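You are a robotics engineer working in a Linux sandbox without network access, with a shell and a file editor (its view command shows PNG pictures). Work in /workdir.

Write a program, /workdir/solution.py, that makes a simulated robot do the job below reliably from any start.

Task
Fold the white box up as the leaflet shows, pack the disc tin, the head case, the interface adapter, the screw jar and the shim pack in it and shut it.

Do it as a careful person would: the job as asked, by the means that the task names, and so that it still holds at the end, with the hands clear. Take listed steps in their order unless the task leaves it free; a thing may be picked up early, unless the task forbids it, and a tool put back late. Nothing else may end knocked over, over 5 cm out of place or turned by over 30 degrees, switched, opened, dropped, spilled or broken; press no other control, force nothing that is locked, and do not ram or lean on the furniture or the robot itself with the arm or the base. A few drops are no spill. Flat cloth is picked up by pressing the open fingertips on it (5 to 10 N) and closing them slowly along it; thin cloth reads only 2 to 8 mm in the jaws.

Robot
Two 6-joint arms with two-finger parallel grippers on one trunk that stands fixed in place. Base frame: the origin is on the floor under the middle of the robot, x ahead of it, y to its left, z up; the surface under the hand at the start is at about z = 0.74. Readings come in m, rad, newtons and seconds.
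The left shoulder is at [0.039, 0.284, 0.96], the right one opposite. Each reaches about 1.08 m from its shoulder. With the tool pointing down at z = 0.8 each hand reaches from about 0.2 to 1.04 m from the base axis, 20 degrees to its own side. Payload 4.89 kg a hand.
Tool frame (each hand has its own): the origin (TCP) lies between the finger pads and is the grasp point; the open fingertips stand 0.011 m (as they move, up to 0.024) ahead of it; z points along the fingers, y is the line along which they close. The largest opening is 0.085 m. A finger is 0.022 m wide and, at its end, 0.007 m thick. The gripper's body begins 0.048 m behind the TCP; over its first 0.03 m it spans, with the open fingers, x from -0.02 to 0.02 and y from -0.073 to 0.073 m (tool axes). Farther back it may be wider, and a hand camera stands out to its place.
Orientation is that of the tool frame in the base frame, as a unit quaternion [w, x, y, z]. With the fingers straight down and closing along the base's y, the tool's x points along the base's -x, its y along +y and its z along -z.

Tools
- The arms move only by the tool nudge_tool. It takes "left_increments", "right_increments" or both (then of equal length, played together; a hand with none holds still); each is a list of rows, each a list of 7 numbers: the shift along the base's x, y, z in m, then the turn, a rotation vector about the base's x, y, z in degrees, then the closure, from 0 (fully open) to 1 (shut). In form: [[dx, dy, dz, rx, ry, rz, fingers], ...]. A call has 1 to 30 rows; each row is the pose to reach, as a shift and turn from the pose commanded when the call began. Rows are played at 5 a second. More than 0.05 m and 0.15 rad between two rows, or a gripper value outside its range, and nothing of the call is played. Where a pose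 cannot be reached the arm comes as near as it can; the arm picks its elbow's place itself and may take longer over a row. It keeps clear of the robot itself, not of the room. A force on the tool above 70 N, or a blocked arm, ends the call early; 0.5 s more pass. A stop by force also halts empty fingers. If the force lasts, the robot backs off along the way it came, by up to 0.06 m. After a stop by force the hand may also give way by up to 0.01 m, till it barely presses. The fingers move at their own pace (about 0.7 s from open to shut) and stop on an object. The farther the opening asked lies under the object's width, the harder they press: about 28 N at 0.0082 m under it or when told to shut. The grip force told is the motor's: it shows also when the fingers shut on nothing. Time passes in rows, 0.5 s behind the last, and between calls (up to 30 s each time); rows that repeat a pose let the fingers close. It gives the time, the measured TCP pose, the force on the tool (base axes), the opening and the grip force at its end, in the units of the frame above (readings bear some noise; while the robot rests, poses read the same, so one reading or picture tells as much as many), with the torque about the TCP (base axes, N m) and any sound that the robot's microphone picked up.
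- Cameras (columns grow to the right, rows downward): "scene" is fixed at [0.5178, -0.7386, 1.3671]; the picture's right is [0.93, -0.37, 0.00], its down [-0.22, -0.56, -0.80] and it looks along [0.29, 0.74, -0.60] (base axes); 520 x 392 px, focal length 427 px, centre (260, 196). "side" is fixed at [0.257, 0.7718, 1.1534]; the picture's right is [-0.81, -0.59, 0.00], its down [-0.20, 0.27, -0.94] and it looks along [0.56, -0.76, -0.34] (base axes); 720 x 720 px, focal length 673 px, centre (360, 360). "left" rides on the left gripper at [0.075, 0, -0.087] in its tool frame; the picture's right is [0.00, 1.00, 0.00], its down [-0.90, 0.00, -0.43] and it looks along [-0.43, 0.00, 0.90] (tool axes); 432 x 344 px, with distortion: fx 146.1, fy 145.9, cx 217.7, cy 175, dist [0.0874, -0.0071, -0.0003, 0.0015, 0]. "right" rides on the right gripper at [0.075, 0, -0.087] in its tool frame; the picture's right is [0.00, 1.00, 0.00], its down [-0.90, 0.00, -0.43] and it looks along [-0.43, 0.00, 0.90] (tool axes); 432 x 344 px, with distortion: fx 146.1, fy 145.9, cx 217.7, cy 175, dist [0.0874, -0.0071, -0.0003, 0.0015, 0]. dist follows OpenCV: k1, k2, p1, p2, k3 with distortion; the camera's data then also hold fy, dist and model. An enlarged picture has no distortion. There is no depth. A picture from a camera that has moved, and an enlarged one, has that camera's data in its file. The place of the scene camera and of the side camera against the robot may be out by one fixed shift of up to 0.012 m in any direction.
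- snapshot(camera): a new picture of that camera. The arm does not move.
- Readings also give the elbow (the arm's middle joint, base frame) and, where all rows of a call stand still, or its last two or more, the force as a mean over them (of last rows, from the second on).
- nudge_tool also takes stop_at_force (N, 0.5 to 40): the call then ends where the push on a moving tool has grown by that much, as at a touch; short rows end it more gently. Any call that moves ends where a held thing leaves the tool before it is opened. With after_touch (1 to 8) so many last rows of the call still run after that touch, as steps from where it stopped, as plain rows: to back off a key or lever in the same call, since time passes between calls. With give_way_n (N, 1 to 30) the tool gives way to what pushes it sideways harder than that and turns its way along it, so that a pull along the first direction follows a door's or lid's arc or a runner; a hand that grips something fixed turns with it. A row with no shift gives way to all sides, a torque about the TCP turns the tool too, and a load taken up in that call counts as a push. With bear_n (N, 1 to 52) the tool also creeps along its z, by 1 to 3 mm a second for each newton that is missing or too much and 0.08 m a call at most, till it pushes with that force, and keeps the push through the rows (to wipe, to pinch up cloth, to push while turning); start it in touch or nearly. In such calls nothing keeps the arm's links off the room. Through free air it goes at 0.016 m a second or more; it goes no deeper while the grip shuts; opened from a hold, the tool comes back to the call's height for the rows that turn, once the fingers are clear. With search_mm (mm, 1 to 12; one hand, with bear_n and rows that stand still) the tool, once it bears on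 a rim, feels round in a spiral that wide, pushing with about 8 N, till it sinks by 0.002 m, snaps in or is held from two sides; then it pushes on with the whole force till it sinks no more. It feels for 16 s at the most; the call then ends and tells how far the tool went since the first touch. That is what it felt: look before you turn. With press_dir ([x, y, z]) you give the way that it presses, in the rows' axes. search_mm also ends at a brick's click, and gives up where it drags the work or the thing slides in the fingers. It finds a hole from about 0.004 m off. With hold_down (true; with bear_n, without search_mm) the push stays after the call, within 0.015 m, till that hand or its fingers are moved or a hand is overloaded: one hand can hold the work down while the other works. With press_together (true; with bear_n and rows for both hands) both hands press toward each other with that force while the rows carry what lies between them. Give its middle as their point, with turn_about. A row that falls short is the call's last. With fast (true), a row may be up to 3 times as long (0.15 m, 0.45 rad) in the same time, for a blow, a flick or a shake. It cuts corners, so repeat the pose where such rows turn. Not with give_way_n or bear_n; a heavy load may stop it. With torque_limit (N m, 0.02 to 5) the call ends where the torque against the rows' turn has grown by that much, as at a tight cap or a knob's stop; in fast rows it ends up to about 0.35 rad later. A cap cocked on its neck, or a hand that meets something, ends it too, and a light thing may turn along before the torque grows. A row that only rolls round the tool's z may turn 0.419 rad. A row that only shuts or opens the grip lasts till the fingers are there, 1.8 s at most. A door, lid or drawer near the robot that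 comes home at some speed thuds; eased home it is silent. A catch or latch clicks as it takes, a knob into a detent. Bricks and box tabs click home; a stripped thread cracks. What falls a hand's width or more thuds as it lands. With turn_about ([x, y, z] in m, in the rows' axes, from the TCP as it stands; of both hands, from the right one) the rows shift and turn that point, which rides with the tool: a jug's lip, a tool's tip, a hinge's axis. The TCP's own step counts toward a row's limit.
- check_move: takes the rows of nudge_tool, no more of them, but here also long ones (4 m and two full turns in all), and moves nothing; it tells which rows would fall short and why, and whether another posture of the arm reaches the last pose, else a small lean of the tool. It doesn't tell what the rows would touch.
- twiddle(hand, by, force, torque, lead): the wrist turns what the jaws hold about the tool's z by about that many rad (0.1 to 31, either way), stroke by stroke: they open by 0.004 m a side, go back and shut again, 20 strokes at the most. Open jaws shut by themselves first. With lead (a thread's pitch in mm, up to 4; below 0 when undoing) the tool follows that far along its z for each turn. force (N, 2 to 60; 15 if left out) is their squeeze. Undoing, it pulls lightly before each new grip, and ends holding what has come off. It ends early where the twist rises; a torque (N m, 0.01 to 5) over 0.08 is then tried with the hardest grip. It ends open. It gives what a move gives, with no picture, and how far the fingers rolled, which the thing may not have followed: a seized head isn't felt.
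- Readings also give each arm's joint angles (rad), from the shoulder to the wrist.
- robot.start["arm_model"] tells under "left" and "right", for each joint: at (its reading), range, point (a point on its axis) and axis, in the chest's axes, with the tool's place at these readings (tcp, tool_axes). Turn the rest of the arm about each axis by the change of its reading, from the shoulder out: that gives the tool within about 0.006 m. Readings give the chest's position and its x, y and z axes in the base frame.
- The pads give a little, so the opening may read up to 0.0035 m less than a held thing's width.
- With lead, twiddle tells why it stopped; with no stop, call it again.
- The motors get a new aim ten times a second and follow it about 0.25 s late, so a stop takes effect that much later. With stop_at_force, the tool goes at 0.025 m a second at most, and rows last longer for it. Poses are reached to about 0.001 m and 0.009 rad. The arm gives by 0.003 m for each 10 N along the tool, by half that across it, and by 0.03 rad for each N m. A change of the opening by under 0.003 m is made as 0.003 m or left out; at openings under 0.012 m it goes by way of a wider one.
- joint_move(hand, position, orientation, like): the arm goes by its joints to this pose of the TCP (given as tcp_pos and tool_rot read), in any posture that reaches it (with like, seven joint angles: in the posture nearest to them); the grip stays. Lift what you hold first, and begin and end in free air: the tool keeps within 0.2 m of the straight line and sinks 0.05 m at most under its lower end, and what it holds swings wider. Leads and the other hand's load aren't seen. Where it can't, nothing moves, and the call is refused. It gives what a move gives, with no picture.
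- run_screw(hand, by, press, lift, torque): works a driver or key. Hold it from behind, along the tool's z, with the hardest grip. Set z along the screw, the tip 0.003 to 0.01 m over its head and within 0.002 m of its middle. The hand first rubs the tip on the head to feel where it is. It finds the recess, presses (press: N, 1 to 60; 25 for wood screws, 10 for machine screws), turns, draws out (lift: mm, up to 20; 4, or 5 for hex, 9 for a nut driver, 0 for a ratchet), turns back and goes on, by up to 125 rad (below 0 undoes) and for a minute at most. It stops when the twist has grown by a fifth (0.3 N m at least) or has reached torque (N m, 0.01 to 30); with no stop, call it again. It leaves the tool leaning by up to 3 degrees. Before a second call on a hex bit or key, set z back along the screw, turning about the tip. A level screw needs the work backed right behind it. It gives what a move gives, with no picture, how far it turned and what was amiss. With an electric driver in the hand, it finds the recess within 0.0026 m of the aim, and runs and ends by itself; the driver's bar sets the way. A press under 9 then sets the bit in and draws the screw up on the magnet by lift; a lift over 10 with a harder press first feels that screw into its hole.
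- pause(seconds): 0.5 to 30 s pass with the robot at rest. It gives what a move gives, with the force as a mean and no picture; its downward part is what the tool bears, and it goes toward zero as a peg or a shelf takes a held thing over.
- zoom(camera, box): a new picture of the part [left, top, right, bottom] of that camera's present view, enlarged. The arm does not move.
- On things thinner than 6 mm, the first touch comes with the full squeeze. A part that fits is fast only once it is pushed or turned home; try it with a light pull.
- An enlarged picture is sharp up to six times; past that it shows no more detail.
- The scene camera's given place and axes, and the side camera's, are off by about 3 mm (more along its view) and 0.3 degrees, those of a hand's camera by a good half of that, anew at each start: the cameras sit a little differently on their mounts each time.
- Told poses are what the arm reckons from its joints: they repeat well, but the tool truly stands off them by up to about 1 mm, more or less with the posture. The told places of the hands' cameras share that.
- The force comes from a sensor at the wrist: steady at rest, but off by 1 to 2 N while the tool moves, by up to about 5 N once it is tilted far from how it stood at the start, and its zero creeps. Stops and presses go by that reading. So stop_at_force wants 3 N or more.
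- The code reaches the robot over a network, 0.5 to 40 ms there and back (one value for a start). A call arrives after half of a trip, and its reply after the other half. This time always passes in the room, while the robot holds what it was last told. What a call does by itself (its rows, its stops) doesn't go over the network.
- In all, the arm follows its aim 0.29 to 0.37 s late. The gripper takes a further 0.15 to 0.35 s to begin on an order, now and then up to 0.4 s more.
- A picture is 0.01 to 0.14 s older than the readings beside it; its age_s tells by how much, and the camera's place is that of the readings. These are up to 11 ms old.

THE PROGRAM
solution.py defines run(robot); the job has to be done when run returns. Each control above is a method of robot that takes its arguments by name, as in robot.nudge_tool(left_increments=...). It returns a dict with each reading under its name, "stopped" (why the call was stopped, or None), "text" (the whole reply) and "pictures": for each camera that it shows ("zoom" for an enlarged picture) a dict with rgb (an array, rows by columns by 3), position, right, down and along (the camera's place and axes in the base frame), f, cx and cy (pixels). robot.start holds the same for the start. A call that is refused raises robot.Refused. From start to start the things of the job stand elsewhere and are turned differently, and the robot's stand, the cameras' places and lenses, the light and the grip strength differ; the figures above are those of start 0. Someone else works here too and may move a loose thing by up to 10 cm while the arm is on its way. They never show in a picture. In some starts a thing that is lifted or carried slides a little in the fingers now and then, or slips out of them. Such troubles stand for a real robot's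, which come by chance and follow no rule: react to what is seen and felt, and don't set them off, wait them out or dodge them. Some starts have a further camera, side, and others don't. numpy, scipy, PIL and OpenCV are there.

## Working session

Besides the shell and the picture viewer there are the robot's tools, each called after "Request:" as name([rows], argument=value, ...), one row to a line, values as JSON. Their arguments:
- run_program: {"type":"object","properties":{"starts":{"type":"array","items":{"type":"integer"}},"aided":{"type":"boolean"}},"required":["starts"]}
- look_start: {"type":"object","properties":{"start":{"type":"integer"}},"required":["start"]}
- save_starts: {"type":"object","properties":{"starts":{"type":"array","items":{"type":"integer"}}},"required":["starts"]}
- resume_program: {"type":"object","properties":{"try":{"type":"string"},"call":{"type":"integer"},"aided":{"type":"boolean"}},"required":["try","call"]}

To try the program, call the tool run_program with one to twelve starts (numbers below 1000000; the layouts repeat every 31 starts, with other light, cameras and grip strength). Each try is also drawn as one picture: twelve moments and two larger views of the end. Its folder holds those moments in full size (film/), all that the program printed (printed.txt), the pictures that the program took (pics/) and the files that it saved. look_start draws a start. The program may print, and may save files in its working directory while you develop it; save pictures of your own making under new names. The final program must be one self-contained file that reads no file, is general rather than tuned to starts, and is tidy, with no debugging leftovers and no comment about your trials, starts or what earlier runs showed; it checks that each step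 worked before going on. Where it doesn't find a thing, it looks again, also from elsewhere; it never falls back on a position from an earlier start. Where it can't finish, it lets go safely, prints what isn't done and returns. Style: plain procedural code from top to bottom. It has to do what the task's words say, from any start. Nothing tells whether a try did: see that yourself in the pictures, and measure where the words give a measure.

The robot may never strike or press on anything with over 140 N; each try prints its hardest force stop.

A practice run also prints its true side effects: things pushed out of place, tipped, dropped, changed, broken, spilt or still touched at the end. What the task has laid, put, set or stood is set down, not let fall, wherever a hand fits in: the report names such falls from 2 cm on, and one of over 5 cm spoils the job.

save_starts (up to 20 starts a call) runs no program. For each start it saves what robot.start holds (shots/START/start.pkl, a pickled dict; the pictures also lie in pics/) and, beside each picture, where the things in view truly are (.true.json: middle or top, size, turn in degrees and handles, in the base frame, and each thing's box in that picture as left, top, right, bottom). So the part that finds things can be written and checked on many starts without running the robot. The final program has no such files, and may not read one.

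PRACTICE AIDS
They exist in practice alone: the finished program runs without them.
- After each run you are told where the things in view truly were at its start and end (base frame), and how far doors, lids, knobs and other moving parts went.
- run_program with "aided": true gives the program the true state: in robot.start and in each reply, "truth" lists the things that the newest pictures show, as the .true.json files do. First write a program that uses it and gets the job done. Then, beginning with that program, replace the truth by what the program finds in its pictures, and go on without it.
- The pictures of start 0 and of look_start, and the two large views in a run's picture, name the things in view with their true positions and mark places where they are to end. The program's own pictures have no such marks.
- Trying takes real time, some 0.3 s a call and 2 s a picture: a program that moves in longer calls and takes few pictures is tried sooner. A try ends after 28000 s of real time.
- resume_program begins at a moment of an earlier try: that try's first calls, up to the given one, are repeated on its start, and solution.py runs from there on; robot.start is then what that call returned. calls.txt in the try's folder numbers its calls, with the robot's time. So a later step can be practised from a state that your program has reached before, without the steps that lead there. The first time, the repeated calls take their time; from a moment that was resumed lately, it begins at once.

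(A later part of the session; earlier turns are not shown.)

Request:
run_program(starts=[28,13,16,18,21,26,29,31,32,33], aided=true)

```text
start 28: the program ran to its end; ended at 775 s after 444 calls; force stops 0; side effects: none; picture: runs/056_start28/film.png
truly, at the start (base frame, m): white box middle [0.809, 0.114, 0.741], turned 18.0 degrees; disc tin middle [0.617, 0.139, 0.748], turned 33.0 degrees; white box inside top [0.809, 0.115, 0.743], turned 18.0 degrees; head case middle [0.645, 0.468, 0.749], turned 106.0 degrees; interface adapter middle [0.791, -0.125, 0.748], turned 3.0 degrees; screw jar middle [0.777, -0.24, 0.75], turned 125.0 degrees; shim pack middle [0.626, -0.285, 0.748], turned 72.0 degrees; white box left lid wing middle [0.653, 0.273, 0.741], turned to 0.0 degrees (shut 90.0, open 0.0); white box left back ear middle [0.673, 0.175, 0.741], turned to 0.0 degrees (shut 90.0, open 0.0); white box lid middle [0.749, 0.3, 0.741], turned to 0.0 degrees (shut 90.0, open 0.0); white box back wall middle [0.778, 0.21, 0.741], turned to -0.0 degrees (shut 90.0, open 0.0); white box left side middle [0.704, 0.08, 0.741], turned to 0.0 degrees (shut 90.0, open 0.0); white box lid flap middle [0.721, 0.387, 0.741], turned to 0.0 degrees (shut 90.0, open 0.0); white box right lid wing middle [0.844, 0.334, 0.741], turned to 0.0 degrees (shut 90.0, open 0.0); white box right back ear middle [0.884, 0.243, 0.741], turned to 0.0 degrees (shut 90.0, open 0.0); white box left front ear middle [0.736, -0.018, 0.741], turned to -0.0 degrees (shut 90.0, open 0.0)
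truly, at the end (base frame, m): white box middle [0.703, -0.004, 0.741], turned 1.0 degrees; disc tin middle [0.669, -0.028, 0.751], turned 150.0 degrees; white box inside top [0.703, -0.003, 0.743], turned 1.0 degrees; head case middle [0.743, -0.036, 0.752], turned 180.0 degrees; interface adapter middle [0.75, 0.023, 0.751], turned 91.0 degrees; screw jar middle [0.657, 0.018, 0.753], turned -158.0 degrees; shim pack middle [0.704, 0.02, 0.751], turned 91.0 degrees; white box left front ear middle [0.647, -0.079, 0.766], turned to 89.6 degrees (shut 90.0, open 0.0); white box wall top middle [0.704, -0.078, 0.79], turned to 90.3 degrees (shut 90.0, open 0.0); white box left back ear middle [0.642, 0.065, 0.766], turned to 96.6 degrees (shut 90.0, open 0.0); white box front wall middle [0.704, -0.081, 0.766], turned to 89.4 degrees (shut 90.0, open 0.0); white box inner wall middle [0.704, -0.074, 0.766], turned to 88.8 degrees (shut 90.0, open 0.0); white box back wall middle [0.702, 0.072, 0.766], turned to 90.7 degrees (shut 90.0, open 0.0); white box lid flap middle [0.704, -0.068, 0.763], turned to 97.4 degrees (shut 90.0, open 0.0); white box right front ear middle [0.761, -0.077, 0.766], turned to 89.6 degrees (shut 90.0, open 0.0)
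truly, parts that move: white box left lid wing turns from 90 (shut) to 0 (open) degrees: 0 at the start, -7.8 to 94.2 on the way, 87.8 at the end; white box left back ear turns from 90 (shut) to 0 (open) degrees: 0 at the start, -4.4 to 166 on the way, 96.6 at the end; white box lid turns from 90 (shut) to 0 (open) degrees: 0 at the start, -1.3 to 92.1 on the way, 92.1 at the end; white box back wall turns from 90 (shut) to 0 (open) degrees: -0 at the start, -0.7 to 90.7 on the way, 90.7 at the end; white box left side turns from 90 (shut) to 0 (open) degrees: 0 at the start, 0 to 136.6 on the way, 89.9 at the end; white box lid flap turns from 90 (shut) to 0 (open) degrees: 0 at the start, -0.1 to 164.6 on the way, 97.4 at the end; white box right lid wing turns from 90 (shut) to 0 (open) degrees: 0 at the start, -1.3 to 91.2 on the way, 87.8 at the end; white box right back ear turns from 90 (shut) to 0 (open) degrees: 0 at the start, -5.5 to 164.9 on the way, 96.5 at the end

start 13: the program ran to its end; ended at 799 s after 478 calls; force stops 0; side effects: none; picture: runs/056_start13/film.png
truly, at the start (base frame, m): white box middle [0.798, 0.004, 0.741], turned -13.0 degrees; disc tin middle [0.863, 0.392, 0.748], turned -70.0 degrees; white box inside top [0.799, 0.006, 0.743], turned -13.0 degrees; head case middle [0.676, 0.203, 0.749], turned -146.0 degrees; interface adapter middle [0.808, -0.273, 0.748], turned 32.0 degrees; screw jar middle [0.74, -0.213, 0.75], turned -174.0 degrees; shim pack middle [0.86, -0.347, 0.748], turned -61.0 degrees; white box left back ear middle [0.712, 0.126, 0.741], turned to 0.0 degrees (shut 90.0, open 0.0); white box left lid wing middle [0.744, 0.22, 0.741], turned to 0.0 degrees (shut 90.0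, open 0.0); white box inner wall middle [0.765, -0.147, 0.741], turned to 0.0 degrees (shut 90.0, open 0.0); white box left side middle [0.69, 0.028, 0.741], turned to 0.0 degrees (shut 90.0, open 0.0); white box left front ear middle [0.668, -0.072, 0.741], turned to -0.0 degrees (shut 90.0, open 0.0); white box wall top middle [0.771, -0.121, 0.741], turned to -0.0 degrees (shut 90.0, open 0.0); white box front wall middle [0.777, -0.094, 0.741], turned to -0.0 degrees (shut 90.0, open 0.0); white box back wall middle [0.82, 0.102, 0.741], turned to -0.0 degrees (shut 90.0, open 0.0); white box lid middle [0.841, 0.196, 0.741], turned to 0.0 degrees (shut 90.0, open 0.0)
truly, at the end (base frame, m): white box middle [0.752, -0.007, 0.741], turned 0.0 degrees; disc tin middle [0.718, -0.031, 0.751], turned 21.0 degrees; white box inside top [0.752, -0.006, 0.743], turned 0.0 degrees; head case middle [0.791, -0.039, 0.752], turned -1.0 degrees; interface adapter middle [0.8, 0.018, 0.751], turned 90.0 degrees; screw jar middle [0.707, 0.017, 0.753], turned -106.0 degrees; shim pack middle [0.753, 0.017, 0.751], turned 90.0 degrees; white box left front ear middle [0.695, -0.081, 0.765], turned to 89.6 degrees (shut 90.0, open 0.0); white box wall top middle [0.752, -0.081, 0.79], turned to 90.0 degrees (shut 90.0, open 0.0); white box left back ear middle [0.693, 0.063, 0.765], turned to 96.6 degrees (shut 90.0, open 0.0); white box front wall middle [0.752, -0.084, 0.766], turned to 89.4 degrees (shut 90.0, open 0.0); white box inner wall middle [0.752, -0.077, 0.766], turned to 89.2 degrees (shut 90.0, open 0.0); white box lid flap middle [0.752, -0.071, 0.763], turned to 96.7 degrees (shut 90.0, open 0.0); white box back wall middle [0.752, 0.069, 0.766], turned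 to 90.7 degrees (shut 90.0, open 0.0)
truly, parts that move: white box left back ear turns from 90 (shut) to 0 (open) degrees: 0 at the start, -4.6 to 165.3 on the way, 96.6 at the end; white box left lid wing turns from 90 (shut) to 0 (open) degrees: 0 at the start, -7.3 to 95.3 on the way, 87.8 at the end; white box inner wall turns from 90 (shut) to 0 (open) degrees: 0 at the start, -0.3 to 108.3 on the way, 89.2 at the end; white box left side turns from 90 (shut) to 0 (open) degrees: 0 at the start, 0 to 136.8 on the way, 90.1 at the end; white box left front ear turns from 90 (shut) to 0 (open) degrees: -0 at the start, -4.6 to 147.3 on the way, 89.6 at the end; white box wall top turns from 90 (shut) to 0 (open) degrees: -0 at the start, -0 to 121.6 on the way, 90 at the end; white box front wall turns from 90 (shut) to 0 (open) degrees: -0 at the start, -0 to 89.9 on the way, 89.4 at the end; white box back wall turns from 90 (shut) to 0 (open) degrees: -0 at the start, -1.1 to 90.7 on the way, 90.7 at the end

start 16: the program ran to its end; ended at 767 s after 462 calls; force stops 0; side effects: none; picture: runs/056_start16/film.png
truly, at the start (base frame, m): white box middle [0.82, 0.006, 0.741], turned 10.0 degrees; disc tin middle [0.719, 0.375, 0.748], turned 39.0 degrees; white box inside top [0.82, 0.008, 0.743], turned 10.0 degrees; head case middle [0.834, 0.415, 0.749], turned -157.0 degrees; interface adapter middle [0.982, -0.255, 0.748], turned -51.0 degrees; screw jar middle [0.878, -0.317, 0.75], turned -51.0 degrees; shim pack middle [0.731, -0.227, 0.748], turned 157.0 degrees; white box lid flap middle [0.771, 0.289, 0.741], turned to 0.0 degrees (shut 90.0, open 0.0); white box left lid wing middle [0.687, 0.186, 0.741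], turned to 0.0 degrees (shut 90.0, open 0.0); white box lid middle [0.787, 0.2, 0.741], turned to 0.0 degrees (shut 90.0, open 0.0); white box left back ear middle [0.694, 0.086, 0.741], turned to 0.0 degrees (shut 90.0, open 0.0); white box back wall middle [0.803, 0.106, 0.741], turned to -0.0 degrees (shut 90.0, open 0.0); white box right lid wing middle [0.885, 0.22, 0.741], turned to 0.0 degrees (shut 90.0, open 0.0); white box right back ear middle [0.912, 0.124, 0.741], turned to 0.0 degrees (shut 90.0, open 0.0); white box left side middle [0.711, -0.013, 0.741], turned to 0.0 degrees (shut 90.0, open 0.0); white box right side middle [0.929, 0.025, 0.741], turned to 0.0 degrees (shut 90.0, open 0.0)
truly, at the end (base frame, m): white box middle [0.751, -0.008, 0.741], turned -1.0 degrees; disc tin middle [0.717, -0.031, 0.751], turned 132.0 degrees; white box inside top [0.751, -0.007, 0.743], turned -1.0 degrees; head case middle [0.791, -0.041, 0.752], turned -2.0 degrees; interface adapter middle [0.801, 0.015, 0.751], turned 89.0 degrees; screw jar middle [0.709, 0.015, 0.753], turned 31.0 degrees; shim pack middle [0.754, 0.014, 0.751], turned -91.0 degrees; white box left front ear middle [0.693, -0.081, 0.766], turned to 89.6 degrees (shut 90.0, open 0.0); white box wall top middle [0.75, -0.082, 0.79], turned to 90.1 degrees (shut 90.0, open 0.0); white box left back ear middle [0.692, 0.063, 0.765], turned to 95.8 degrees (shut 90.0, open 0.0); white box front wall middle [0.75, -0.085, 0.766], turned to 89.4 degrees (shut 90.0, open 0.0); white box inner wall middle [0.75, -0.078, 0.766], turned to 89.1 degrees (shut 90.0, open 0.0); white box lid flap middle [0.75, -0.072, 0.763], turned to 96.0 degrees (shut 90.0, open 0.0)
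truly, parts that move: white box lid flap turns from 90 (shut) to 0 (open) degrees: 0 at the start, -0.1 to 162.3 on the way, 96 at the end; white box left lid wing turns from 90 (shut) to 0 (open) degrees: 0 at the start, -6.9 to 94.5 on the way, 87.8 at the end; white box lid turns from 90 (shut) to 0 (open) degrees: 0 at the start, -1.4 to 92 on the way, 92 at the end; white box left back ear turns from 90 (shut) to 0 (open) degrees: 0 at the start, -5.5 to 163.9 on the way, 95.8 at the end; white box back wall turns from 90 (shut) to 0 (open) degrees: -0 at the start, -1.2 to 90.7 on the way, 90.7 at the end; white box right lid wing turns from 90 (shut) to 0 (open) degrees: 0 at the start, -1.3 to 93.7 on the way, 87.8 at the end; white box right back ear turns from 90 (shut) to 0 (open) degrees: 0 at the start, -5.6 to 164.7 on the way, 96.3 at the end; white box left side turns from 90 (shut) to 0 (open) degrees: 0 at the start, 0 to 137.2 on the way, 89.9 at the end

start 18: the program ran to its end; ended at 759 s after 448 calls; force stops 0; side effects: none; picture: runs/056_start18/film.png
truly, at the start (base frame, m): white box middle [0.752, -0.113, 0.741], turned -9.0 degrees; disc tin middle [0.692, 0.337, 0.748], turned 54.0 degrees; white box inside top [0.752, -0.111, 0.743], turned -9.0 degrees; head case middle [0.629, 0.065, 0.749], turned 32.0 degrees; interface adapter middle [0.934, -0.258, 0.748], turned 69.0 degrees; screw jar middle [0.703, -0.369, 0.75], turned 75.0 degrees; shim pack middle [1.062, -0.312, 0.748], turned 128.0 degrees; white box left lid wing middle [0.684, 0.1, 0.741], turned to 0.0 degrees (shut 90.0, open 0.0); white box left back ear middle [0.658, 0.003, 0.741], turned to 0.0 degrees (shut 90.0, open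 0.0); white box inner wall middle [0.728, -0.266, 0.741], turned to 0.0 degrees (shut 90.0, open 0.0); white box wall top middle [0.732, -0.239, 0.741], turned to -0.0 degrees (shut 90.0, open 0.0); white box left front ear middle [0.627, -0.197, 0.741], turned to -0.0 degrees (shut 90.0, open 0.0); white box front wall middle [0.737, -0.212, 0.741], turned to -0.0 degrees (shut 90.0, open 0.0); white box left side middle [0.643, -0.096, 0.741], turned to 0.0 degrees (shut 90.0, open 0.0); white box lid middle [0.782, 0.081, 0.741], turned to 0.0 degrees (shut 90.0, open 0.0); white box lid flap middle [0.796, 0.171, 0.741], turned to 0.0 degrees (shut 90.0, open 0.0)
truly, at the end (base frame, m): white box middle [0.697, -0.002, 0.741], turned 2.0 degrees; disc tin middle [0.664, -0.026, 0.751], turned 155.0 degrees; white box inside top [0.697, 0.0, 0.743], turned 2.0 degrees; head case middle [0.736, -0.033, 0.752], turned -179.0 degrees; interface adapter middle [0.744, 0.025, 0.751], turned 91.0 degrees; screw jar middle [0.65, 0.022, 0.753], turned 163.0 degrees; shim pack middle [0.696, 0.023, 0.751], turned 92.0 degrees; white box left front ear middle [0.642, -0.077, 0.766], turned to 89.6 degrees (shut 90.0, open 0.0); white box wall top middle [0.699, -0.075, 0.79], turned to 89.5 degrees (shut 90.0, open 0.0); white box left back ear middle [0.635, 0.067, 0.765], turned to 96.0 degrees (shut 90.0, open 0.0); white box front wall middle [0.699, -0.079, 0.766], turned to 89.4 degrees (shut 90.0, open 0.0); white box back wall middle [0.695, 0.074, 0.766], turned to 90.7 degrees (shut 90.0, open 0.0); white box inner wall middle [0.699, -0.072, 0.766], turned to 89.6 degrees (shut 90.0, open 0.0); white box lid flap middle [0.699, -0.065, 0.763], turned to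 97.2 degrees (shut 90.0, open 0.0); white box right front ear middle [0.757, -0.074, 0.766], turned to 89.6 degrees (shut 90.0, open 0.0); white box right back ear middle [0.755, 0.07, 0.766], turned to 96.4 degrees (shut 90.0, open 0.0)
truly, parts that move: white box left lid wing turns from 90 (shut) to 0 (open) degrees: 0 at the start, -8 to 94.4 on the way, 87.8 at the end; white box left back ear turns from 90 (shut) to 0 (open) degrees: 0 at the start, -4 to 164.6 on the way, 96 at the end; white box inner wall turns from 90 (shut) to 0 (open) degrees: 0 at the start, 0 to 108.4 on the way, 89.6 at the end; white box wall top turns from 90 (shut) to 0 (open) degrees: -0 at the start, -0 to 122.2 on the way, 89.5 at the end; white box left front ear turns from 90 (shut) to 0 (open) degrees: -0 at the start, -4 to 147.9 on the way, 89.6 at the end; white box front wall turns from 90 (shut) to 0 (open) degrees: -0 at the start, -0 to 90.5 on the way, 89.4 at the end; white box left side turns from 90 (shut) to 0 (open) degrees: 0 at the start, 0 to 136.4 on the way, 90 at the end; white box lid turns from 90 (shut) to 0 (open) degrees: 0 at the start, -1.3 to 92.1 on the way, 92.1 at the end

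start 21: the program ran to its end; ended at 793 s after 490 calls; force stops 0; side effects: none; picture: runs/056_start21/film.png
truly, at the start (base frame, m): white box middle [0.82, -0.089, 0.741], turned 19.0 degrees; disc tin middle [0.817, 0.282, 0.748], turned 72.0 degrees; white box inside top [0.819, -0.087, 0.743], turned 19.0 degrees; head case middle [0.691, 0.325, 0.749], turned 49.0 degrees; interface adapter middle [0.682, -0.409, 0.748], turned 148.0 degrees; screw jar middle [0.971, -0.251, 0.75], turned 139.0 degrees; shim pack middle [0.768, -0.347, 0.748], turned 20.0 degrees; white box lid flap middle [0.727, 0.183, 0.741], turned to 0.0 degrees (shut 90.0, open 0.0); white box left lid wing middle [0.66, 0.067, 0.741], turned to 0.0 degrees (shut 90.0, open 0.0); white box lid middle [0.756, 0.097, 0.741], turned to 0.0 degrees (shut 90.0, open 0.0); white box left front ear middle [0.748, -0.222, 0.741], turned to -0.0 degrees (shut 90.0, open 0.0); white box left back ear middle [0.683, -0.03, 0.741], turned to 0.0 degrees (shut 90.0, open 0.0); white box right lid wing middle [0.85, 0.132, 0.741], turned to 0.0 degrees (shut 90.0, open 0.0); white box left side middle [0.715, -0.125, 0.741], turned to 0.0 degrees (shut 90.0, open 0.0); white box back wall middle [0.787, 0.006, 0.741], turned to -0.0 degrees (shut 90.0, open 0.0); white box right back ear middle [0.892, 0.042, 0.741], turned to 0.0 degrees (shut 90.0, open 0.0)
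truly, at the end (base frame, m): white box middle [0.702, -0.007, 0.741], turned -1.0 degrees; disc tin middle [0.669, -0.031, 0.751], turned 174.0 degrees; white box inside top [0.702, -0.005, 0.743], turned -1.0 degrees; head case middle [0.742, -0.041, 0.752], turned 178.0 degrees; interface adapter middle [0.752, 0.011, 0.751], turned -91.0 degrees; screw jar middle [0.658, 0.016, 0.753], turned -152.0 degrees; shim pack middle [0.704, 0.019, 0.751], turned 89.0 degrees; white box left front ear middle [0.644, -0.079, 0.765], turned to 89.6 degrees (shut 90.0, open 0.0); white box wall top middle [0.701, -0.08, 0.79], turned to 89.7 degrees (shut 90.0, open 0.0); white box left back ear middle [0.644, 0.064, 0.765], turned to 96.3 degrees (shut 90.0, open 0.0); white box front wall middle [0.701, -0.084, 0.766], turned to 89.4 degrees (shut 90.0, open 0.0); white box inner wall middle [0.701, -0.077, 0.766], turned to 89.5 degrees (shut 90.0, open 0.0); white box lid flap middle [0.701, -0.07, 0.763], turned to 97.0 degrees (shut 90.0, open 0.0); white box back wall middle [0.704, 0.069, 0.766], turned to 90.7 degrees (shut 90.0, open 0.0); white box right front ear middle [0.759, -0.081, 0.766], turned to 89.6 degrees (shut 90.0, open 0.0)
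truly, parts that move: white box lid flap turns from 90 (shut) to 0 (open) degrees: 0 at the start, 0 to 164 on the way, 97 at the end; white box left lid wing turns from 90 (shut) to 0 (open) degrees: 0 at the start, -7.8 to 94.3 on the way, 87.8 at the end; white box lid turns from 90 (shut) to 0 (open) degrees: 0 at the start, -1.5 to 92.1 on the way, 92.1 at the end; white box left front ear turns from 90 (shut) to 0 (open) degrees: -0 at the start, -3.3 to 147.6 on the way, 89.6 at the end; white box left back ear turns from 90 (shut) to 0 (open) degrees: 0 at the start, -3.3 to 165 on the way, 96.3 at the end; white box right lid wing turns from 90 (shut) to 0 (open) degrees: 0 at the start, -1.3 to 93 on the way, 87.8 at the end; white box left side turns from 90 (shut) to 0 (open) degrees: 0 at the start, 0 to 136.1 on the way, 90.1 at the end; white box back wall turns from 90 (shut) to 0 (open) degrees: -0 at the start, -0.9 to 90.7 on the way, 90.7 at the end

start 26: the program ran to its end; ended at 787 s after 455 calls; force stops 0; side effects: none; picture: runs/056_start26/film.png
truly, at the start (base frame, m): white box middle [0.816, -0.19, 0.741], turned 25.0 degrees; disc tin middle [0.958, 0.242, 0.748], turned -180.0 degrees; white box inside top [0.816, -0.188, 0.743], turned 25.0 degrees; head case middle [0.734, 0.215, 0.749], turned -101.0 degrees; interface adapter middle [0.801, -0.464, 0.748], turned 138.0 degrees; screw jar middle [1.024, -0.166, 0.75], turned -92.0 degrees; shim pack middle [0.906, -0.434, 0.748], turned 12.0 degrees; white box lid flap middle [0.694, 0.07, 0.741], turned to 0.0 degrees (shut 90.0, open 0.0); white box left lid wing middle [0.641, -0.052, 0.741], turned to 0.0 degrees (shut 90.0, open 0.0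); white box left front ear middle [0.76, -0.329, 0.741], turned to -0.0 degrees (shut 90.0, open 0.0); white box lid middle [0.733, -0.012, 0.741], turned to -0.0 degrees (shut 90.0, open 0.0); white box left side middle [0.716, -0.237, 0.741], turned to 0.0 degrees (shut 90.0, open 0.0); white box left back ear middle [0.674, -0.146, 0.741], turned to 0.0 degrees (shut 90.0, open 0.0); white box right lid wing middle [0.822, 0.033, 0.741], turned to 0.0 degrees (shut 90.0, open 0.0); white box front wall middle [0.859, -0.281, 0.741], turned to -0.0 degrees (shut 90.0, open 0.0); white box wall top middle [0.871, -0.306, 0.741], turned to -0.0 degrees (shut 90.0, open 0.0)
truly, at the end (base frame, m): white box middle [0.751, -0.003, 0.741], turned 0.0 degrees; disc tin middle [0.718, -0.026, 0.751], turned -76.0 degrees; white box inside top [0.751, -0.001, 0.743], turned 0.0 degrees; head case middle [0.792, -0.034, 0.752], turned 0.0 degrees; interface adapter middle [0.799, 0.017, 0.751], turned -89.0 degrees; screw jar middle [0.706, 0.02, 0.753], turned -17.0 degrees; shim pack middle [0.753, 0.021, 0.751], turned 92.0 degrees; white box left front ear middle [0.694, -0.076, 0.766], turned to 89.6 degrees (shut 90.0, open 0.0); white box left back ear middle [0.691, 0.067, 0.766], turned to 95.7 degrees (shut 90.0, open 0.0); white box wall top middle [0.751, -0.076, 0.79], turned to 89.8 degrees (shut 90.0, open 0.0); white box front wall middle [0.751, -0.08, 0.766], turned to 89.4 degrees (shut 90.0, open 0.0); white box back wall middle [0.751, 0.074, 0.766], turned to 90.7 degrees (shut 90.0, open 0.0); white box inner wall middle [0.751, -0.072, 0.766], turned to 89.4 degrees (shut 90.0, open 0.0)
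truly, parts that move: white box lid flap turns from 90 (shut) to 0 (open) degrees: 0 at the start, -0.1 to 165 on the way, 97.6 at the end; white box left lid wing turns from 90 (shut) to 0 (open) degrees: 0 at the start, -7.6 to 94 on the way, 87.8 at the end; white box left front ear turns from 90 (shut) to 0 (open) degrees: -0 at the start, -5.8 to 146.4 on the way, 89.6 at the end; white box lid turns from 90 (shut) to 0 (open) degrees: -0 at the start, -1.3 to 92.1 on the way, 92.1 at the end; white box left side turns from 90 (shut) to 0 (open) degrees: 0 at the start, -0.1 to 137.3 on the way, 89.8 at the end; white box left back ear turns from 90 (shut) to 0 (open) degrees: 0 at the start, -5.8 to 163.7 on the way, 95.7 at the end; white box right lid wing turns from 90 (shut) to 0 (open) degrees: 0 at the start, -1.3 to 91.7 on the way, 87.8 at the end; white box front wall turns from 90 (shut) to 0 (open) degrees: -0 at the start, -0 to 89.9 on the way, 89.4 at the end

start 29: the program ran to its end; ended at 798 s after 479 calls; force stops 0; side effects: none; picture: runs/056_start29/film.png
truly, at the start (base frame, m): white box middle [0.842, -0.098, 0.741], turned 27.0 degrees; disc tin middle [0.709, 0.296, 0.748], turned -55.0 degrees; white box inside top [0.841, -0.097, 0.743], turned 27.0 degrees; head case middle [0.885, 0.333, 0.749], turned -77.0 degrees; interface adapter middle [0.715, -0.316, 0.748], turned 132.0 degrees; screw jar middle [0.871, -0.371, 0.75], turned -128.0 degrees; shim pack middle [0.698, -0.226, 0.748], turned -84.0 degrees; white box left front ear middle [0.79, -0.24, 0.741], turned to -0.0 degrees (shut 90.0, open 0.0); white box left side middle [0.744, -0.148, 0.741], turned to 0.0 degrees (shut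 90.0, open 0.0); white box left lid wing middle [0.663, 0.034, 0.741], turned to 0.0 degrees (shut 90.0, open 0.0); white box lid flap middle [0.712, 0.158, 0.741], turned to 0.0 degrees (shut 90.0, open 0.0); white box inner wall middle [0.912, -0.237, 0.741], turned to 0.0 degrees (shut 90.0, open 0.0); white box wall top middle [0.9, -0.213, 0.741], turned to -0.0 degrees (shut 90.0, open 0.0); white box lid middle [0.753, 0.077, 0.741], turned to 0.0 degrees (shut 90.0, open 0.0); white box front wall middle [0.888, -0.188, 0.741], turned to -0.0 degrees (shut 90.0, open 0.0); white box left back ear middle [0.698, -0.059, 0.741], turned to 0.0 degrees (shut 90.0, open 0.0)
truly, at the end (base frame, m): white box middle [0.752, -0.003, 0.741], turned 0.0 degrees; disc tin middle [0.718, -0.026, 0.751], turned 96.0 degrees; white box inside top [0.752, -0.002, 0.743], turned 0.0 degrees; head case middle [0.791, -0.036, 0.752], turned -1.0 degrees; interface adapter middle [0.8, 0.017, 0.751], turned -90.0 degrees; screw jar middle [0.707, 0.021, 0.753], turned -41.0 degrees; shim pack middle [0.753, 0.021, 0.751], turned -89.0 degrees; white box left front ear middle [0.695, -0.077, 0.765], turned to 89.6 degrees (shut 90.0, open 0.0); white box left back ear middle [0.692, 0.067, 0.765], turned to 95.9 degrees (shut 90.0, open 0.0); white box wall top middle [0.752, -0.077, 0.79], turned to 90.4 degrees (shut 90.0, open 0.0); white box front wall middle [0.752, -0.08, 0.766], turned to 89.4 degrees (shut 90.0, open 0.0); white box inner wall middle [0.752, -0.073, 0.766], turned to 88.8 degrees (shut 90.0, open 0.0); white box back wall middle [0.752, 0.073, 0.766], turned to 90.7 degrees (shut 90.0, open 0.0)
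truly, parts that move: white box left front ear turns from 90 (shut) to 0 (open) degrees: -0 at the start, -5.7 to 147.5 on the way, 89.6 at the end; white box left side turns from 90 (shut) to 0 (open) degrees: 0 at the start, 0 to 137.2 on the way, 90 at the end; white box left lid wing turns from 90 (shut) to 0 (open) degrees: 0 at the start, -7.4 to 94.3 on the way, 87.8 at the end; white box lid flap turns from 90 (shut) to 0 (open) degrees: 0 at the start, 0 to 162.9 on the way, 96.4 at the end; white box inner wall turns from 90 (shut) to 0 (open) degrees: 0 at the start, 0 to 108.6 on the way, 88.8 at the end; white box wall top turns from 90 (shut) to 0 (open) degrees: -0 at the start, -0 to 126.3 on the way, 90.4 at the end; white box lid turns from 90 (shut) to 0 (open) degrees: 0 at the start, -1.6 to 92 on the way, 92 at the end; white box front wall turns from 90 (shut) to 0 (open) degrees: -0 at the start, -0 to 89.9 on the way, 89.4 at the end

start 31: the program ran to its end; ended at 734 s after 440 calls; force stops 0; side effects: none; picture: runs/056_start31/film.png
truly, at the start (base frame, m): white box middle [0.765, 0.023, 0.741], turned -164.0 degrees; disc tin middle [0.812, 0.448, 0.748], turned -85.0 degrees; white box inside top [0.766, 0.022, 0.743], turned -164.0 degrees; head case middle [0.923, 0.224, 0.749], turned 177.0 degrees; interface adapter middle [0.912, -0.346, 0.748], turned 39.0 degrees; screw jar middle [0.638, -0.291, 0.75], turned -105.0 degrees; shim pack middle [0.779, -0.392, 0.748], turned 102.0 degrees; white box right front ear middle [0.631, 0.091, 0.741], turned to -0.0 degrees (shut 90.0, open 0.0); white box inner wall middle [0.722, 0.172, 0.741], turned to 0.0 degrees (shut 90.0, open 0.0); white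 box wall top middle [0.73, 0.147, 0.741], turned to -0.0 degrees (shut 90.0, open 0.0); white box front wall middle [0.737, 0.12, 0.741], turned to -0.0 degrees (shut 90.0, open 0.0); white box right side middle [0.659, -0.007, 0.741], turned to 0.0 degrees (shut 90.0, open 0.0); white box right lid wing middle [0.725, -0.196, 0.741], turned to 0.0 degrees (shut 90.0, open 0.0); white box left front ear middle [0.843, 0.153, 0.741], turned to -0.0 degrees (shut 90.0, open 0.0); white box right back ear middle [0.687, -0.104, 0.741], turned to 0.0 degrees (shut 90.0, open 0.0); white box lid flap middle [0.846, -0.252, 0.741], turned to 0.0 degrees (shut 90.0, open 0.0)
truly, at the end (base frame, m): white box middle [0.702, 0.012, 0.741], turned -178.0 degrees; disc tin middle [0.669, 0.034, 0.751], turned -174.0 degrees; white box inside top [0.702, 0.01, 0.743], turned -178.0 degrees; head case middle [0.742, 0.043, 0.752], turned -177.0 degrees; interface adapter middle [0.752, -0.014, 0.751], turned -88.0 degrees; screw jar middle [0.658, -0.016, 0.753], turned 151.0 degrees; shim pack middle [0.705, -0.013, 0.751], turned 92.0 degrees; white box right front ear middle [0.642, 0.083, 0.766], turned to 89.6 degrees (shut 90.0, open 0.0); white box wall top middle [0.7, 0.085, 0.79], turned to 90.2 degrees (shut 90.0, open 0.0); white box front wall middle [0.7, 0.089, 0.766], turned to 89.4 degrees (shut 90.0, open 0.0); white box inner wall middle [0.7, 0.081, 0.766], turned to 88.9 degrees (shut 90.0, open 0.0); white box right back ear middle [0.645, -0.061, 0.766], turned to 96.0 degrees (shut 90.0, open 0.0); white box lid flap middle [0.7, 0.075, 0.764], turned to 97.1 degrees (shut 90.0, open 0.0); white box back wall middle [0.705, -0.064, 0.766], turned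 to 90.7 degrees (shut 90.0, open 0.0); white box left front ear middle [0.757, 0.087, 0.766], turned to 89.6 degrees (shut 90.0, open 0.0)
truly, parts that move: white box right front ear turns from 90 (shut) to 0 (open) degrees: -0 at the start, -6.1 to 145.5 on the way, 89.6 at the end; white box inner wall turns from 90 (shut) to 0 (open) degrees: 0 at the start, 0 to 108.1 on the way, 88.9 at the end; white box wall top turns from 90 (shut) to 0 (open) degrees: -0 at the start, -0 to 116.8 on the way, 90.2 at the end; white box front wall turns from 90 (shut) to 0 (open) degrees: -0 at the start, -0 to 90.2 on the way, 89.4 at the end; white box right side turns from 90 (shut) to 0 (open) degrees: 0 at the start, 0 to 137.5 on the way, 89.7 at the end; white box right lid wing turns from 90 (shut) to 0 (open) degrees: 0 at the start, -7.6 to 94.7 on the way, 87.8 at the end; white box left front ear turns from 90 (shut) to 0 (open) degrees: -0 at the start, -3.5 to 146.2 on the way, 89.6 at the end; white box right back ear turns from 90 (shut) to 0 (open) degrees: 0 at the start, -6.1 to 164.4 on the way, 96 at the end

start 32: the program ran to its end; ended at 758 s after 443 calls; force stops 0; side effects: none; picture: runs/056_start32/film.png
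truly, at the start (base frame, m): white box middle [0.762, -0.059, 0.741], turned -4.0 degrees; disc tin middle [0.851, 0.344, 0.748], turned -104.0 degrees; white box inside top [0.762, -0.057, 0.743], turned -4.0 degrees; head case middle [0.949, 0.269, 0.749], turned 97.0 degrees; interface adapter middle [0.648, -0.348, 0.748], turned -95.0 degrees; screw jar middle [0.916, -0.324, 0.75], turned 75.0 degrees; shim pack middle [0.614, -0.242, 0.748], turned 46.0 degrees; white box inner wall middle [0.752, -0.214, 0.741], turned to 0.0 degrees (shut 90.0, open 0.0); white box wall top middle [0.754, -0.187, 0.741], turned to -0.0 degrees (shut 90.0, open 0.0); white box left front ear middle [0.645, -0.154, 0.741], turned to -0.0 degrees (shut 90.0, open 0.0); white box front wall middle [0.755, -0.16, 0.741], turned to -0.0 degrees (shut 90.0, open 0.0); white box right front ear middle [0.866, -0.169, 0.741], turned to -0.0 degrees (shut 90.0, open 0.0); white box left side middle [0.652, -0.052, 0.741], turned to 0.0 degrees (shut 90.0, open 0.0); white box right side middle [0.873, -0.067, 0.741], turned to 0.0 degrees (shut 90.0, open 0.0)
truly, at the end (base frame, m): white box middle [0.701, -0.002, 0.741], turned 1.0 degrees; disc tin middle [0.669, -0.026, 0.751], turned -8.0 degrees; white box inside top [0.701, 0.0, 0.743], turned 1.0 degrees; head case middle [0.742, -0.035, 0.752], turned 179.0 degrees; interface adapter middle [0.75, 0.019, 0.751], turned -89.0 degrees; screw jar middle [0.656, 0.023, 0.753], turned 160.0 degrees; shim pack middle [0.702, 0.024, 0.751], turned 92.0 degrees; white box left front ear middle [0.645, -0.076, 0.765], turned to 89.6 degrees (shut 90.0, open 0.0); white box wall top middle [0.702, -0.076, 0.789], turned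 to 90.6 degrees (shut 90.0, open 0.0); white box left back ear middle [0.64, 0.068, 0.765], turned to 95.3 degrees (shut 90.0, open 0.0); white box front wall middle [0.702, -0.079, 0.766], turned to 89.4 degrees (shut 90.0, open 0.0); white box back wall middle [0.7, 0.074, 0.766], turned to 90.6 degrees (shut 90.0, open 0.0); white box inner wall middle [0.702, -0.072, 0.766], turned to 88.5 degrees (shut 90.0, open 0.0); white box lid flap middle [0.702, -0.066, 0.763], turned to 96.8 degrees (shut 90.0, open 0.0); white box right front ear middle [0.76, -0.074, 0.766], turned to 89.6 degrees (shut 90.0, open 0.0)
truly, parts that move: white box inner wall turns from 90 (shut) to 0 (open) degrees: 0 at the start, -0.5 to 108.6 on the way, 88.5 at the end; white box wall top turns from 90 (shut) to 0 (open) degrees: -0 at the start, -0.4 to 128.4 on the way, 90.6 at the end; white box left front ear turns from 90 (shut) to 0 (open) degrees: -0 at the start, -5.4 to 148.3 on the way, 89.6 at the end; white box front wall turns from 90 (shut) to 0 (open) degrees: -0 at the start, -0 to 90.5 on the way, 89.4 at the end; white box right front ear turns from 90 (shut) to 0 (open) degrees: -0 at the start, -5 to 147.3 on the way, 89.6 at the end; white box left side turns from 90 (shut) to 0 (open) degrees: 0 at the start, 0 to 137.1 on the way, 90.1 at the end; white box right side turns from 90 (shut) to 0 (open) degrees: 0 at the start, 0 to 136.9 on the way, 89.8 at the end; white box lid flap turns from 90 (shut) to 0 (open) degrees: 0 at the start, 0 to 163.6 on the way, 96.8 at the end

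start 33: the program ran to its end; ended at 792 s after 475 calls; force stops 0; side effects: none; picture: runs/056_start33/film.png
truly, at the start (base frame, m): white box middle [0.814, -0.032, 0.741], turned 11.0 degrees; disc tin middle [0.944, 0.458, 0.748], turned -34.0 degrees; white box inside top [0.814, -0.03, 0.743], turned 11.0 degrees; head case middle [0.847, 0.373, 0.749], turned -40.0 degrees; interface adapter middle [0.727, -0.248, 0.748], turned -129.0 degrees; screw jar middle [0.638, -0.214, 0.75], turned 103.0 degrees; shim pack middle [0.687, -0.37, 0.748], turned 154.0 degrees; white box left lid wing middle [0.676, 0.144, 0.741], turned to 0.0 degrees (shut 90.0, open 0.0); white box left front ear middle [0.726, -0.154, 0.741], turned to -0.0 degrees (shut 90.0, open 0.0); white box lid flap middle [0.758, 0.25, 0.741], turned to 0.0 degrees (shut 90.0, open 0.0); white box lid middle [0.775, 0.161, 0.741], turned to 0.0 degrees (shut 90.0, open 0.0); white box left back ear middle [0.686, 0.045, 0.741], turned to 0.0 degrees (shut 90.0, open 0.0); white box inner wall middle [0.844, -0.184, 0.741], turned to 0.0 degrees (shut 90.0, open 0.0); white box wall top middle [0.839, -0.157, 0.741], turned to -0.0 degrees (shut 90.0, open 0.0); white box left side middle [0.705, -0.053, 0.741], turned to 0.0 degrees (shut 90.0, open 0.0); white box front wall middle [0.834, -0.131, 0.741], turned to -0.0 degrees (shut 90.0, open 0.0)
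truly, at the end (base frame, m): white box middle [0.701, -0.005, 0.741], turned -1.0 degrees; disc tin middle [0.668, -0.027, 0.751], turned 52.0 degrees; white box inside top [0.701, -0.003, 0.743], turned -1.0 degrees; head case middle [0.74, -0.037, 0.752], turned -3.0 degrees; interface adapter middle [0.752, 0.014, 0.751], turned -91.0 degrees; screw jar middle [0.658, 0.019, 0.753], turned 167.0 degrees; shim pack middle [0.704, 0.018, 0.751], turned -91.0 degrees; white box left front ear middle [0.642, -0.077, 0.766], turned to 89.6 degrees (shut 90.0, open 0.0); white box wall top middle [0.699, -0.078, 0.79], turned to 90.1 degrees (shut 90.0, open 0.0); white box left back ear middle [0.643, 0.067, 0.765], turned to 96.1 degrees (shut 90.0, open 0.0); white box front wall middle [0.699, -0.081, 0.766], turned to 89.4 degrees (shut 90.0, open 0.0); white box inner wall middle [0.7, -0.074, 0.766], turned to 89.1 degrees (shut 90.0, open 0.0); white box back wall middle [0.703, 0.072, 0.766], turned to 90.7 degrees (shut 90.0, open 0.0); white box lid flap middle [0.7, -0.068, 0.764], turned to 97.3 degrees (shut 90.0, open 0.0); white box right front ear middle [0.757, -0.079, 0.766], turned to 89.6 degrees (shut 90.0, open 0.0)
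truly, parts that move: white box left lid wing turns from 90 (shut) to 0 (open) degrees: 0 at the start, -7.2 to 94.5 on the way, 87.8 at the end; white box left front ear turns from 90 (shut) to 0 (open) degrees: -0 at the start, -5.3 to 146.2 on the way, 89.6 at the end; white box lid flap turns from 90 (shut) to 0 (open) degrees: 0 at the start, 0 to 164.5 on the way, 97.3 at the end; white box lid turns from 90 (shut) to 0 (open) degrees: 0 at the start, -1.4 to 92 on the way, 92 at the end; white box left back ear turns from 90 (shut) to 0 (open) degrees: 0 at the start, -5.2 to 164.4 on the way, 96.1 at the end; white box inner wall turns from 90 (shut) to 0 (open) degrees: 0 at the start, -0.3 to 109 on the way, 89.1 at the end; white box wall top turns from 90 (shut) to 0 (open) degrees: -0 at the start, -0 to 124.7 on the way, 90.1 at the end; white box left side turns from 90 (shut) to 0 (open) degrees: 0 at the start, -0.5 to 137.1 on the way, 89.9 at the end
```

```bash
cd /workdir && python3 dig.py 056; cat runs/056_*/printed.txt; cp -r src src_056
```

```text
056_start13 surveys 3 | clamp 4 | crease 122/14 | nest 84,80 | closeFz 2,6,20,1,2,6,3,7 | pinch w22.3 g19,w9.2 g19 | squeeze 0 | top 90 | flapabove 69,68 | flapdownFz 1,2 | lag -1,-2,-46 | seat 84/84/58 | pushmax 10 | low 0.8,0.0,3.9,2.7,3.8,3.3,3.2 | err x-0.7..2.0 y-0.7..0.8 | brown -0.02,-0.01,-0.02,-0.03 | short 0 | edge 631.]
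      [332] missed interface adapter F[ 106 -275   31] F[-1 -2 -1] w0.0 g18 [692  -4   0] t0 BaWa 52?,LeLiWi 41,Li 50?,LiFl 97?,RiLiWi 38?
         found interface adapter None [0.885, -0.337, 0.748] 29.0
056_start16 surveys 3 | clamp 3 | crease 124/11 | nest 85,79 | closeFz 1,6,26,-1,2,8,4,5 | pinch w9.2 g15,w9.2 g15 | squeeze 0 | top 90 | flapabove 68,70 | flapdownFz 2,3 | lag -1,-1,-45 | seat 84/84/58 | pushmax 9 | low 0.8,3.6,3.3,4.4,3.0,3.6 | err x-0.9..1.8 y-0.6..0.9 | brown -0.03,-0.03,-0.01,-0.02 | short 0 | edge 630.9]
      [297] missed shim pack F[  62 -335   31] F[0 0 0] w0.0 g26 [692  -5  -1] t0 BaWa 52?,LeLiWi 41,Li 50,LiFl 97?,RiLiWi 39?
         found shim pack None [0.849, -0.303, 0.748] -163.0
056_start18 surveys 3 | clamp 4 | crease 122/14 | nest 83,80 | closeFz 4,8,22,4,4,9,3,5 | pinch w9.1 g42,w9.1 g42 | squeeze 0 | top 89 | flapabove 69,69 | flapdownFz 2,3 | lag -2,-2,-45 | seat 84/84/59 | pushmax 15 | low 0.7,0.9,3.1,2.8,3.2,3.6,4.0,3.4 | err x-1.3..0.7 y-1.5..0.5 | brown -0.02,-0.01,-0.01,-0.01 | short 0 | edge 578.8]
056_start21 surveys 3 | clamp 3 | crease 122/14 | nest 84,79 | closeFz 4,6,26,3,4,8,0,5 | pinch w9.2 g19,w9.2 g19 | squeeze 0 | top 90 | flapabove 69,71 | flapdownFz 2,1 | lag -2,-3,-46 | seat 84/84/58 | pushmax 7 | low -0.2,0.5,-0.5,4.3,3.1,4.1,3.6,14.4,3.6 | err x-1.3..1.2 y-1.0..0.7 | brown -0.02,-0.02,-0.00,-0.01 | short 0 | edge 581.]
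         in box head case None [0.836, 0.351, 0.749] 105.0
056_start26 surveys 3 | clamp 3 | crease 120/16 | nest 83,80 | closeFz 4,6,19,3,4,8,3,4 | pinch w19.6 g19,w9.2 g20 | squeeze 0 | top 90 | flapabove 69,68 | flapdownFz 2,3 | lag 0,1,-45 | seat 84/84/58 | pushmax 7 | low -0.3,0.5,-0.5,3.7,2.6,4.5,3.2,3.3 | err x-1.0..2.5 y-1.5..-0.0 | brown -0.02,-0.01,0.00,0.00 | short 0 | edge 630.1]
056_start28 surveys 3 | clamp 4 | crease 127/8 | nest 85,81,85 | closeFz 2,11,34,4,7,20,2,2,6,9,9 | pinch w17.2 g18,w9.2 g20 | squeeze 0 | top 90 | flapabove 69,70 | flapdownFz 1,2 | lag -1,-1,-44 | seat 84/84/58 | pushmax 11 | low -0.5,0.1,4.7,3.3,4.3,3.1,3.3 | err x-0.5..2.5 y-1.4..0.4 | brown -0.02,-0.01,-0.02,-0.03 | short 0 | edge 581.9]
056_start29 surveys 3 | clamp 3 | crease 126/9 | nest 84,81 | closeFz 3,11,34,2,7,12,5,6 | pinch w9.2 g15,w9.2 g15 | squeeze 0 | top 90 | flapabove 69,70 | flapdownFz 3,3 | lag -1,-1,-45 | seat 84/84/58 | pushmax 10 | low -0.2,0.2,4.2,3.0,4.5,12.4,7.2,3.5 | err x-1.0..1.2 y-0.7..1.1 | brown -0.02,-0.01,-0.01,-0.01 | short 0 | edge 631.]
         in box disc tin None [0.826, 0.323, 0.748] -3.0
056_start31 surveys 3 | clamp 3 | crease 117/19 | nest 82 | closeFz 3,4,14,4,5 | pinch w9.2 g34,w9.2 g34 | squeeze 0 | top 90 | flapabove 68,70 | flapdownFz 2,3 | lag -1,-1,-46 | seat 84/84/58 | pushmax 11 | low 0.3,3.7,3.5,4.5,3.3,3.6 | err x-1.1..2.3 y-1.2..0.2 | brown -0.02,-0.03,-0.02,-0.03 | short 0 | edge 581.]
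056_start32 surveys 3 | clamp 3 | crease 128/7 | nest 86,82,85 | closeFz 3,12,36,3,6,22,3,2,6,9,8 | pinch w9.2 g18,w9.2 g18 | squeeze 0 | top 90 | flapabove 68,68 | flapdownFz 2,3 | lag -1,-1,-44 | seat 84/84/58 | pushmax 6 | low 0.1,0.3,4.3,3.5,4.8,3.4,2.6 | err x-0.7..1.8 y-0.9..1.1 | brown -0.02,-0.01,-0.01,-0.01 | short 0 | edge 580.1]
056_start33 surveys 4 | clamp 3,3 | crease 125/11 | nest 85,80,85 | closeFz 2,8,28,2,6,19,1,0,5,9,10 | pinch w9.2 g29,w9.2 g29 | squeeze 0 | top 90 | flapabove 69,68 | flapdownFz 2,3 | lag -2,-3,-45 | seat 84/84/58 | pushmax 10 | low 0.3,0.1,3.9,3.4,4.1,3.5,3.2 | err x-1.2..2.2 y-0.6..0.4 | brown -0.03,-0.03,-0.02,-0.02 | short 0 | edge 579.9]
        # 77 ['heard: thud']
```

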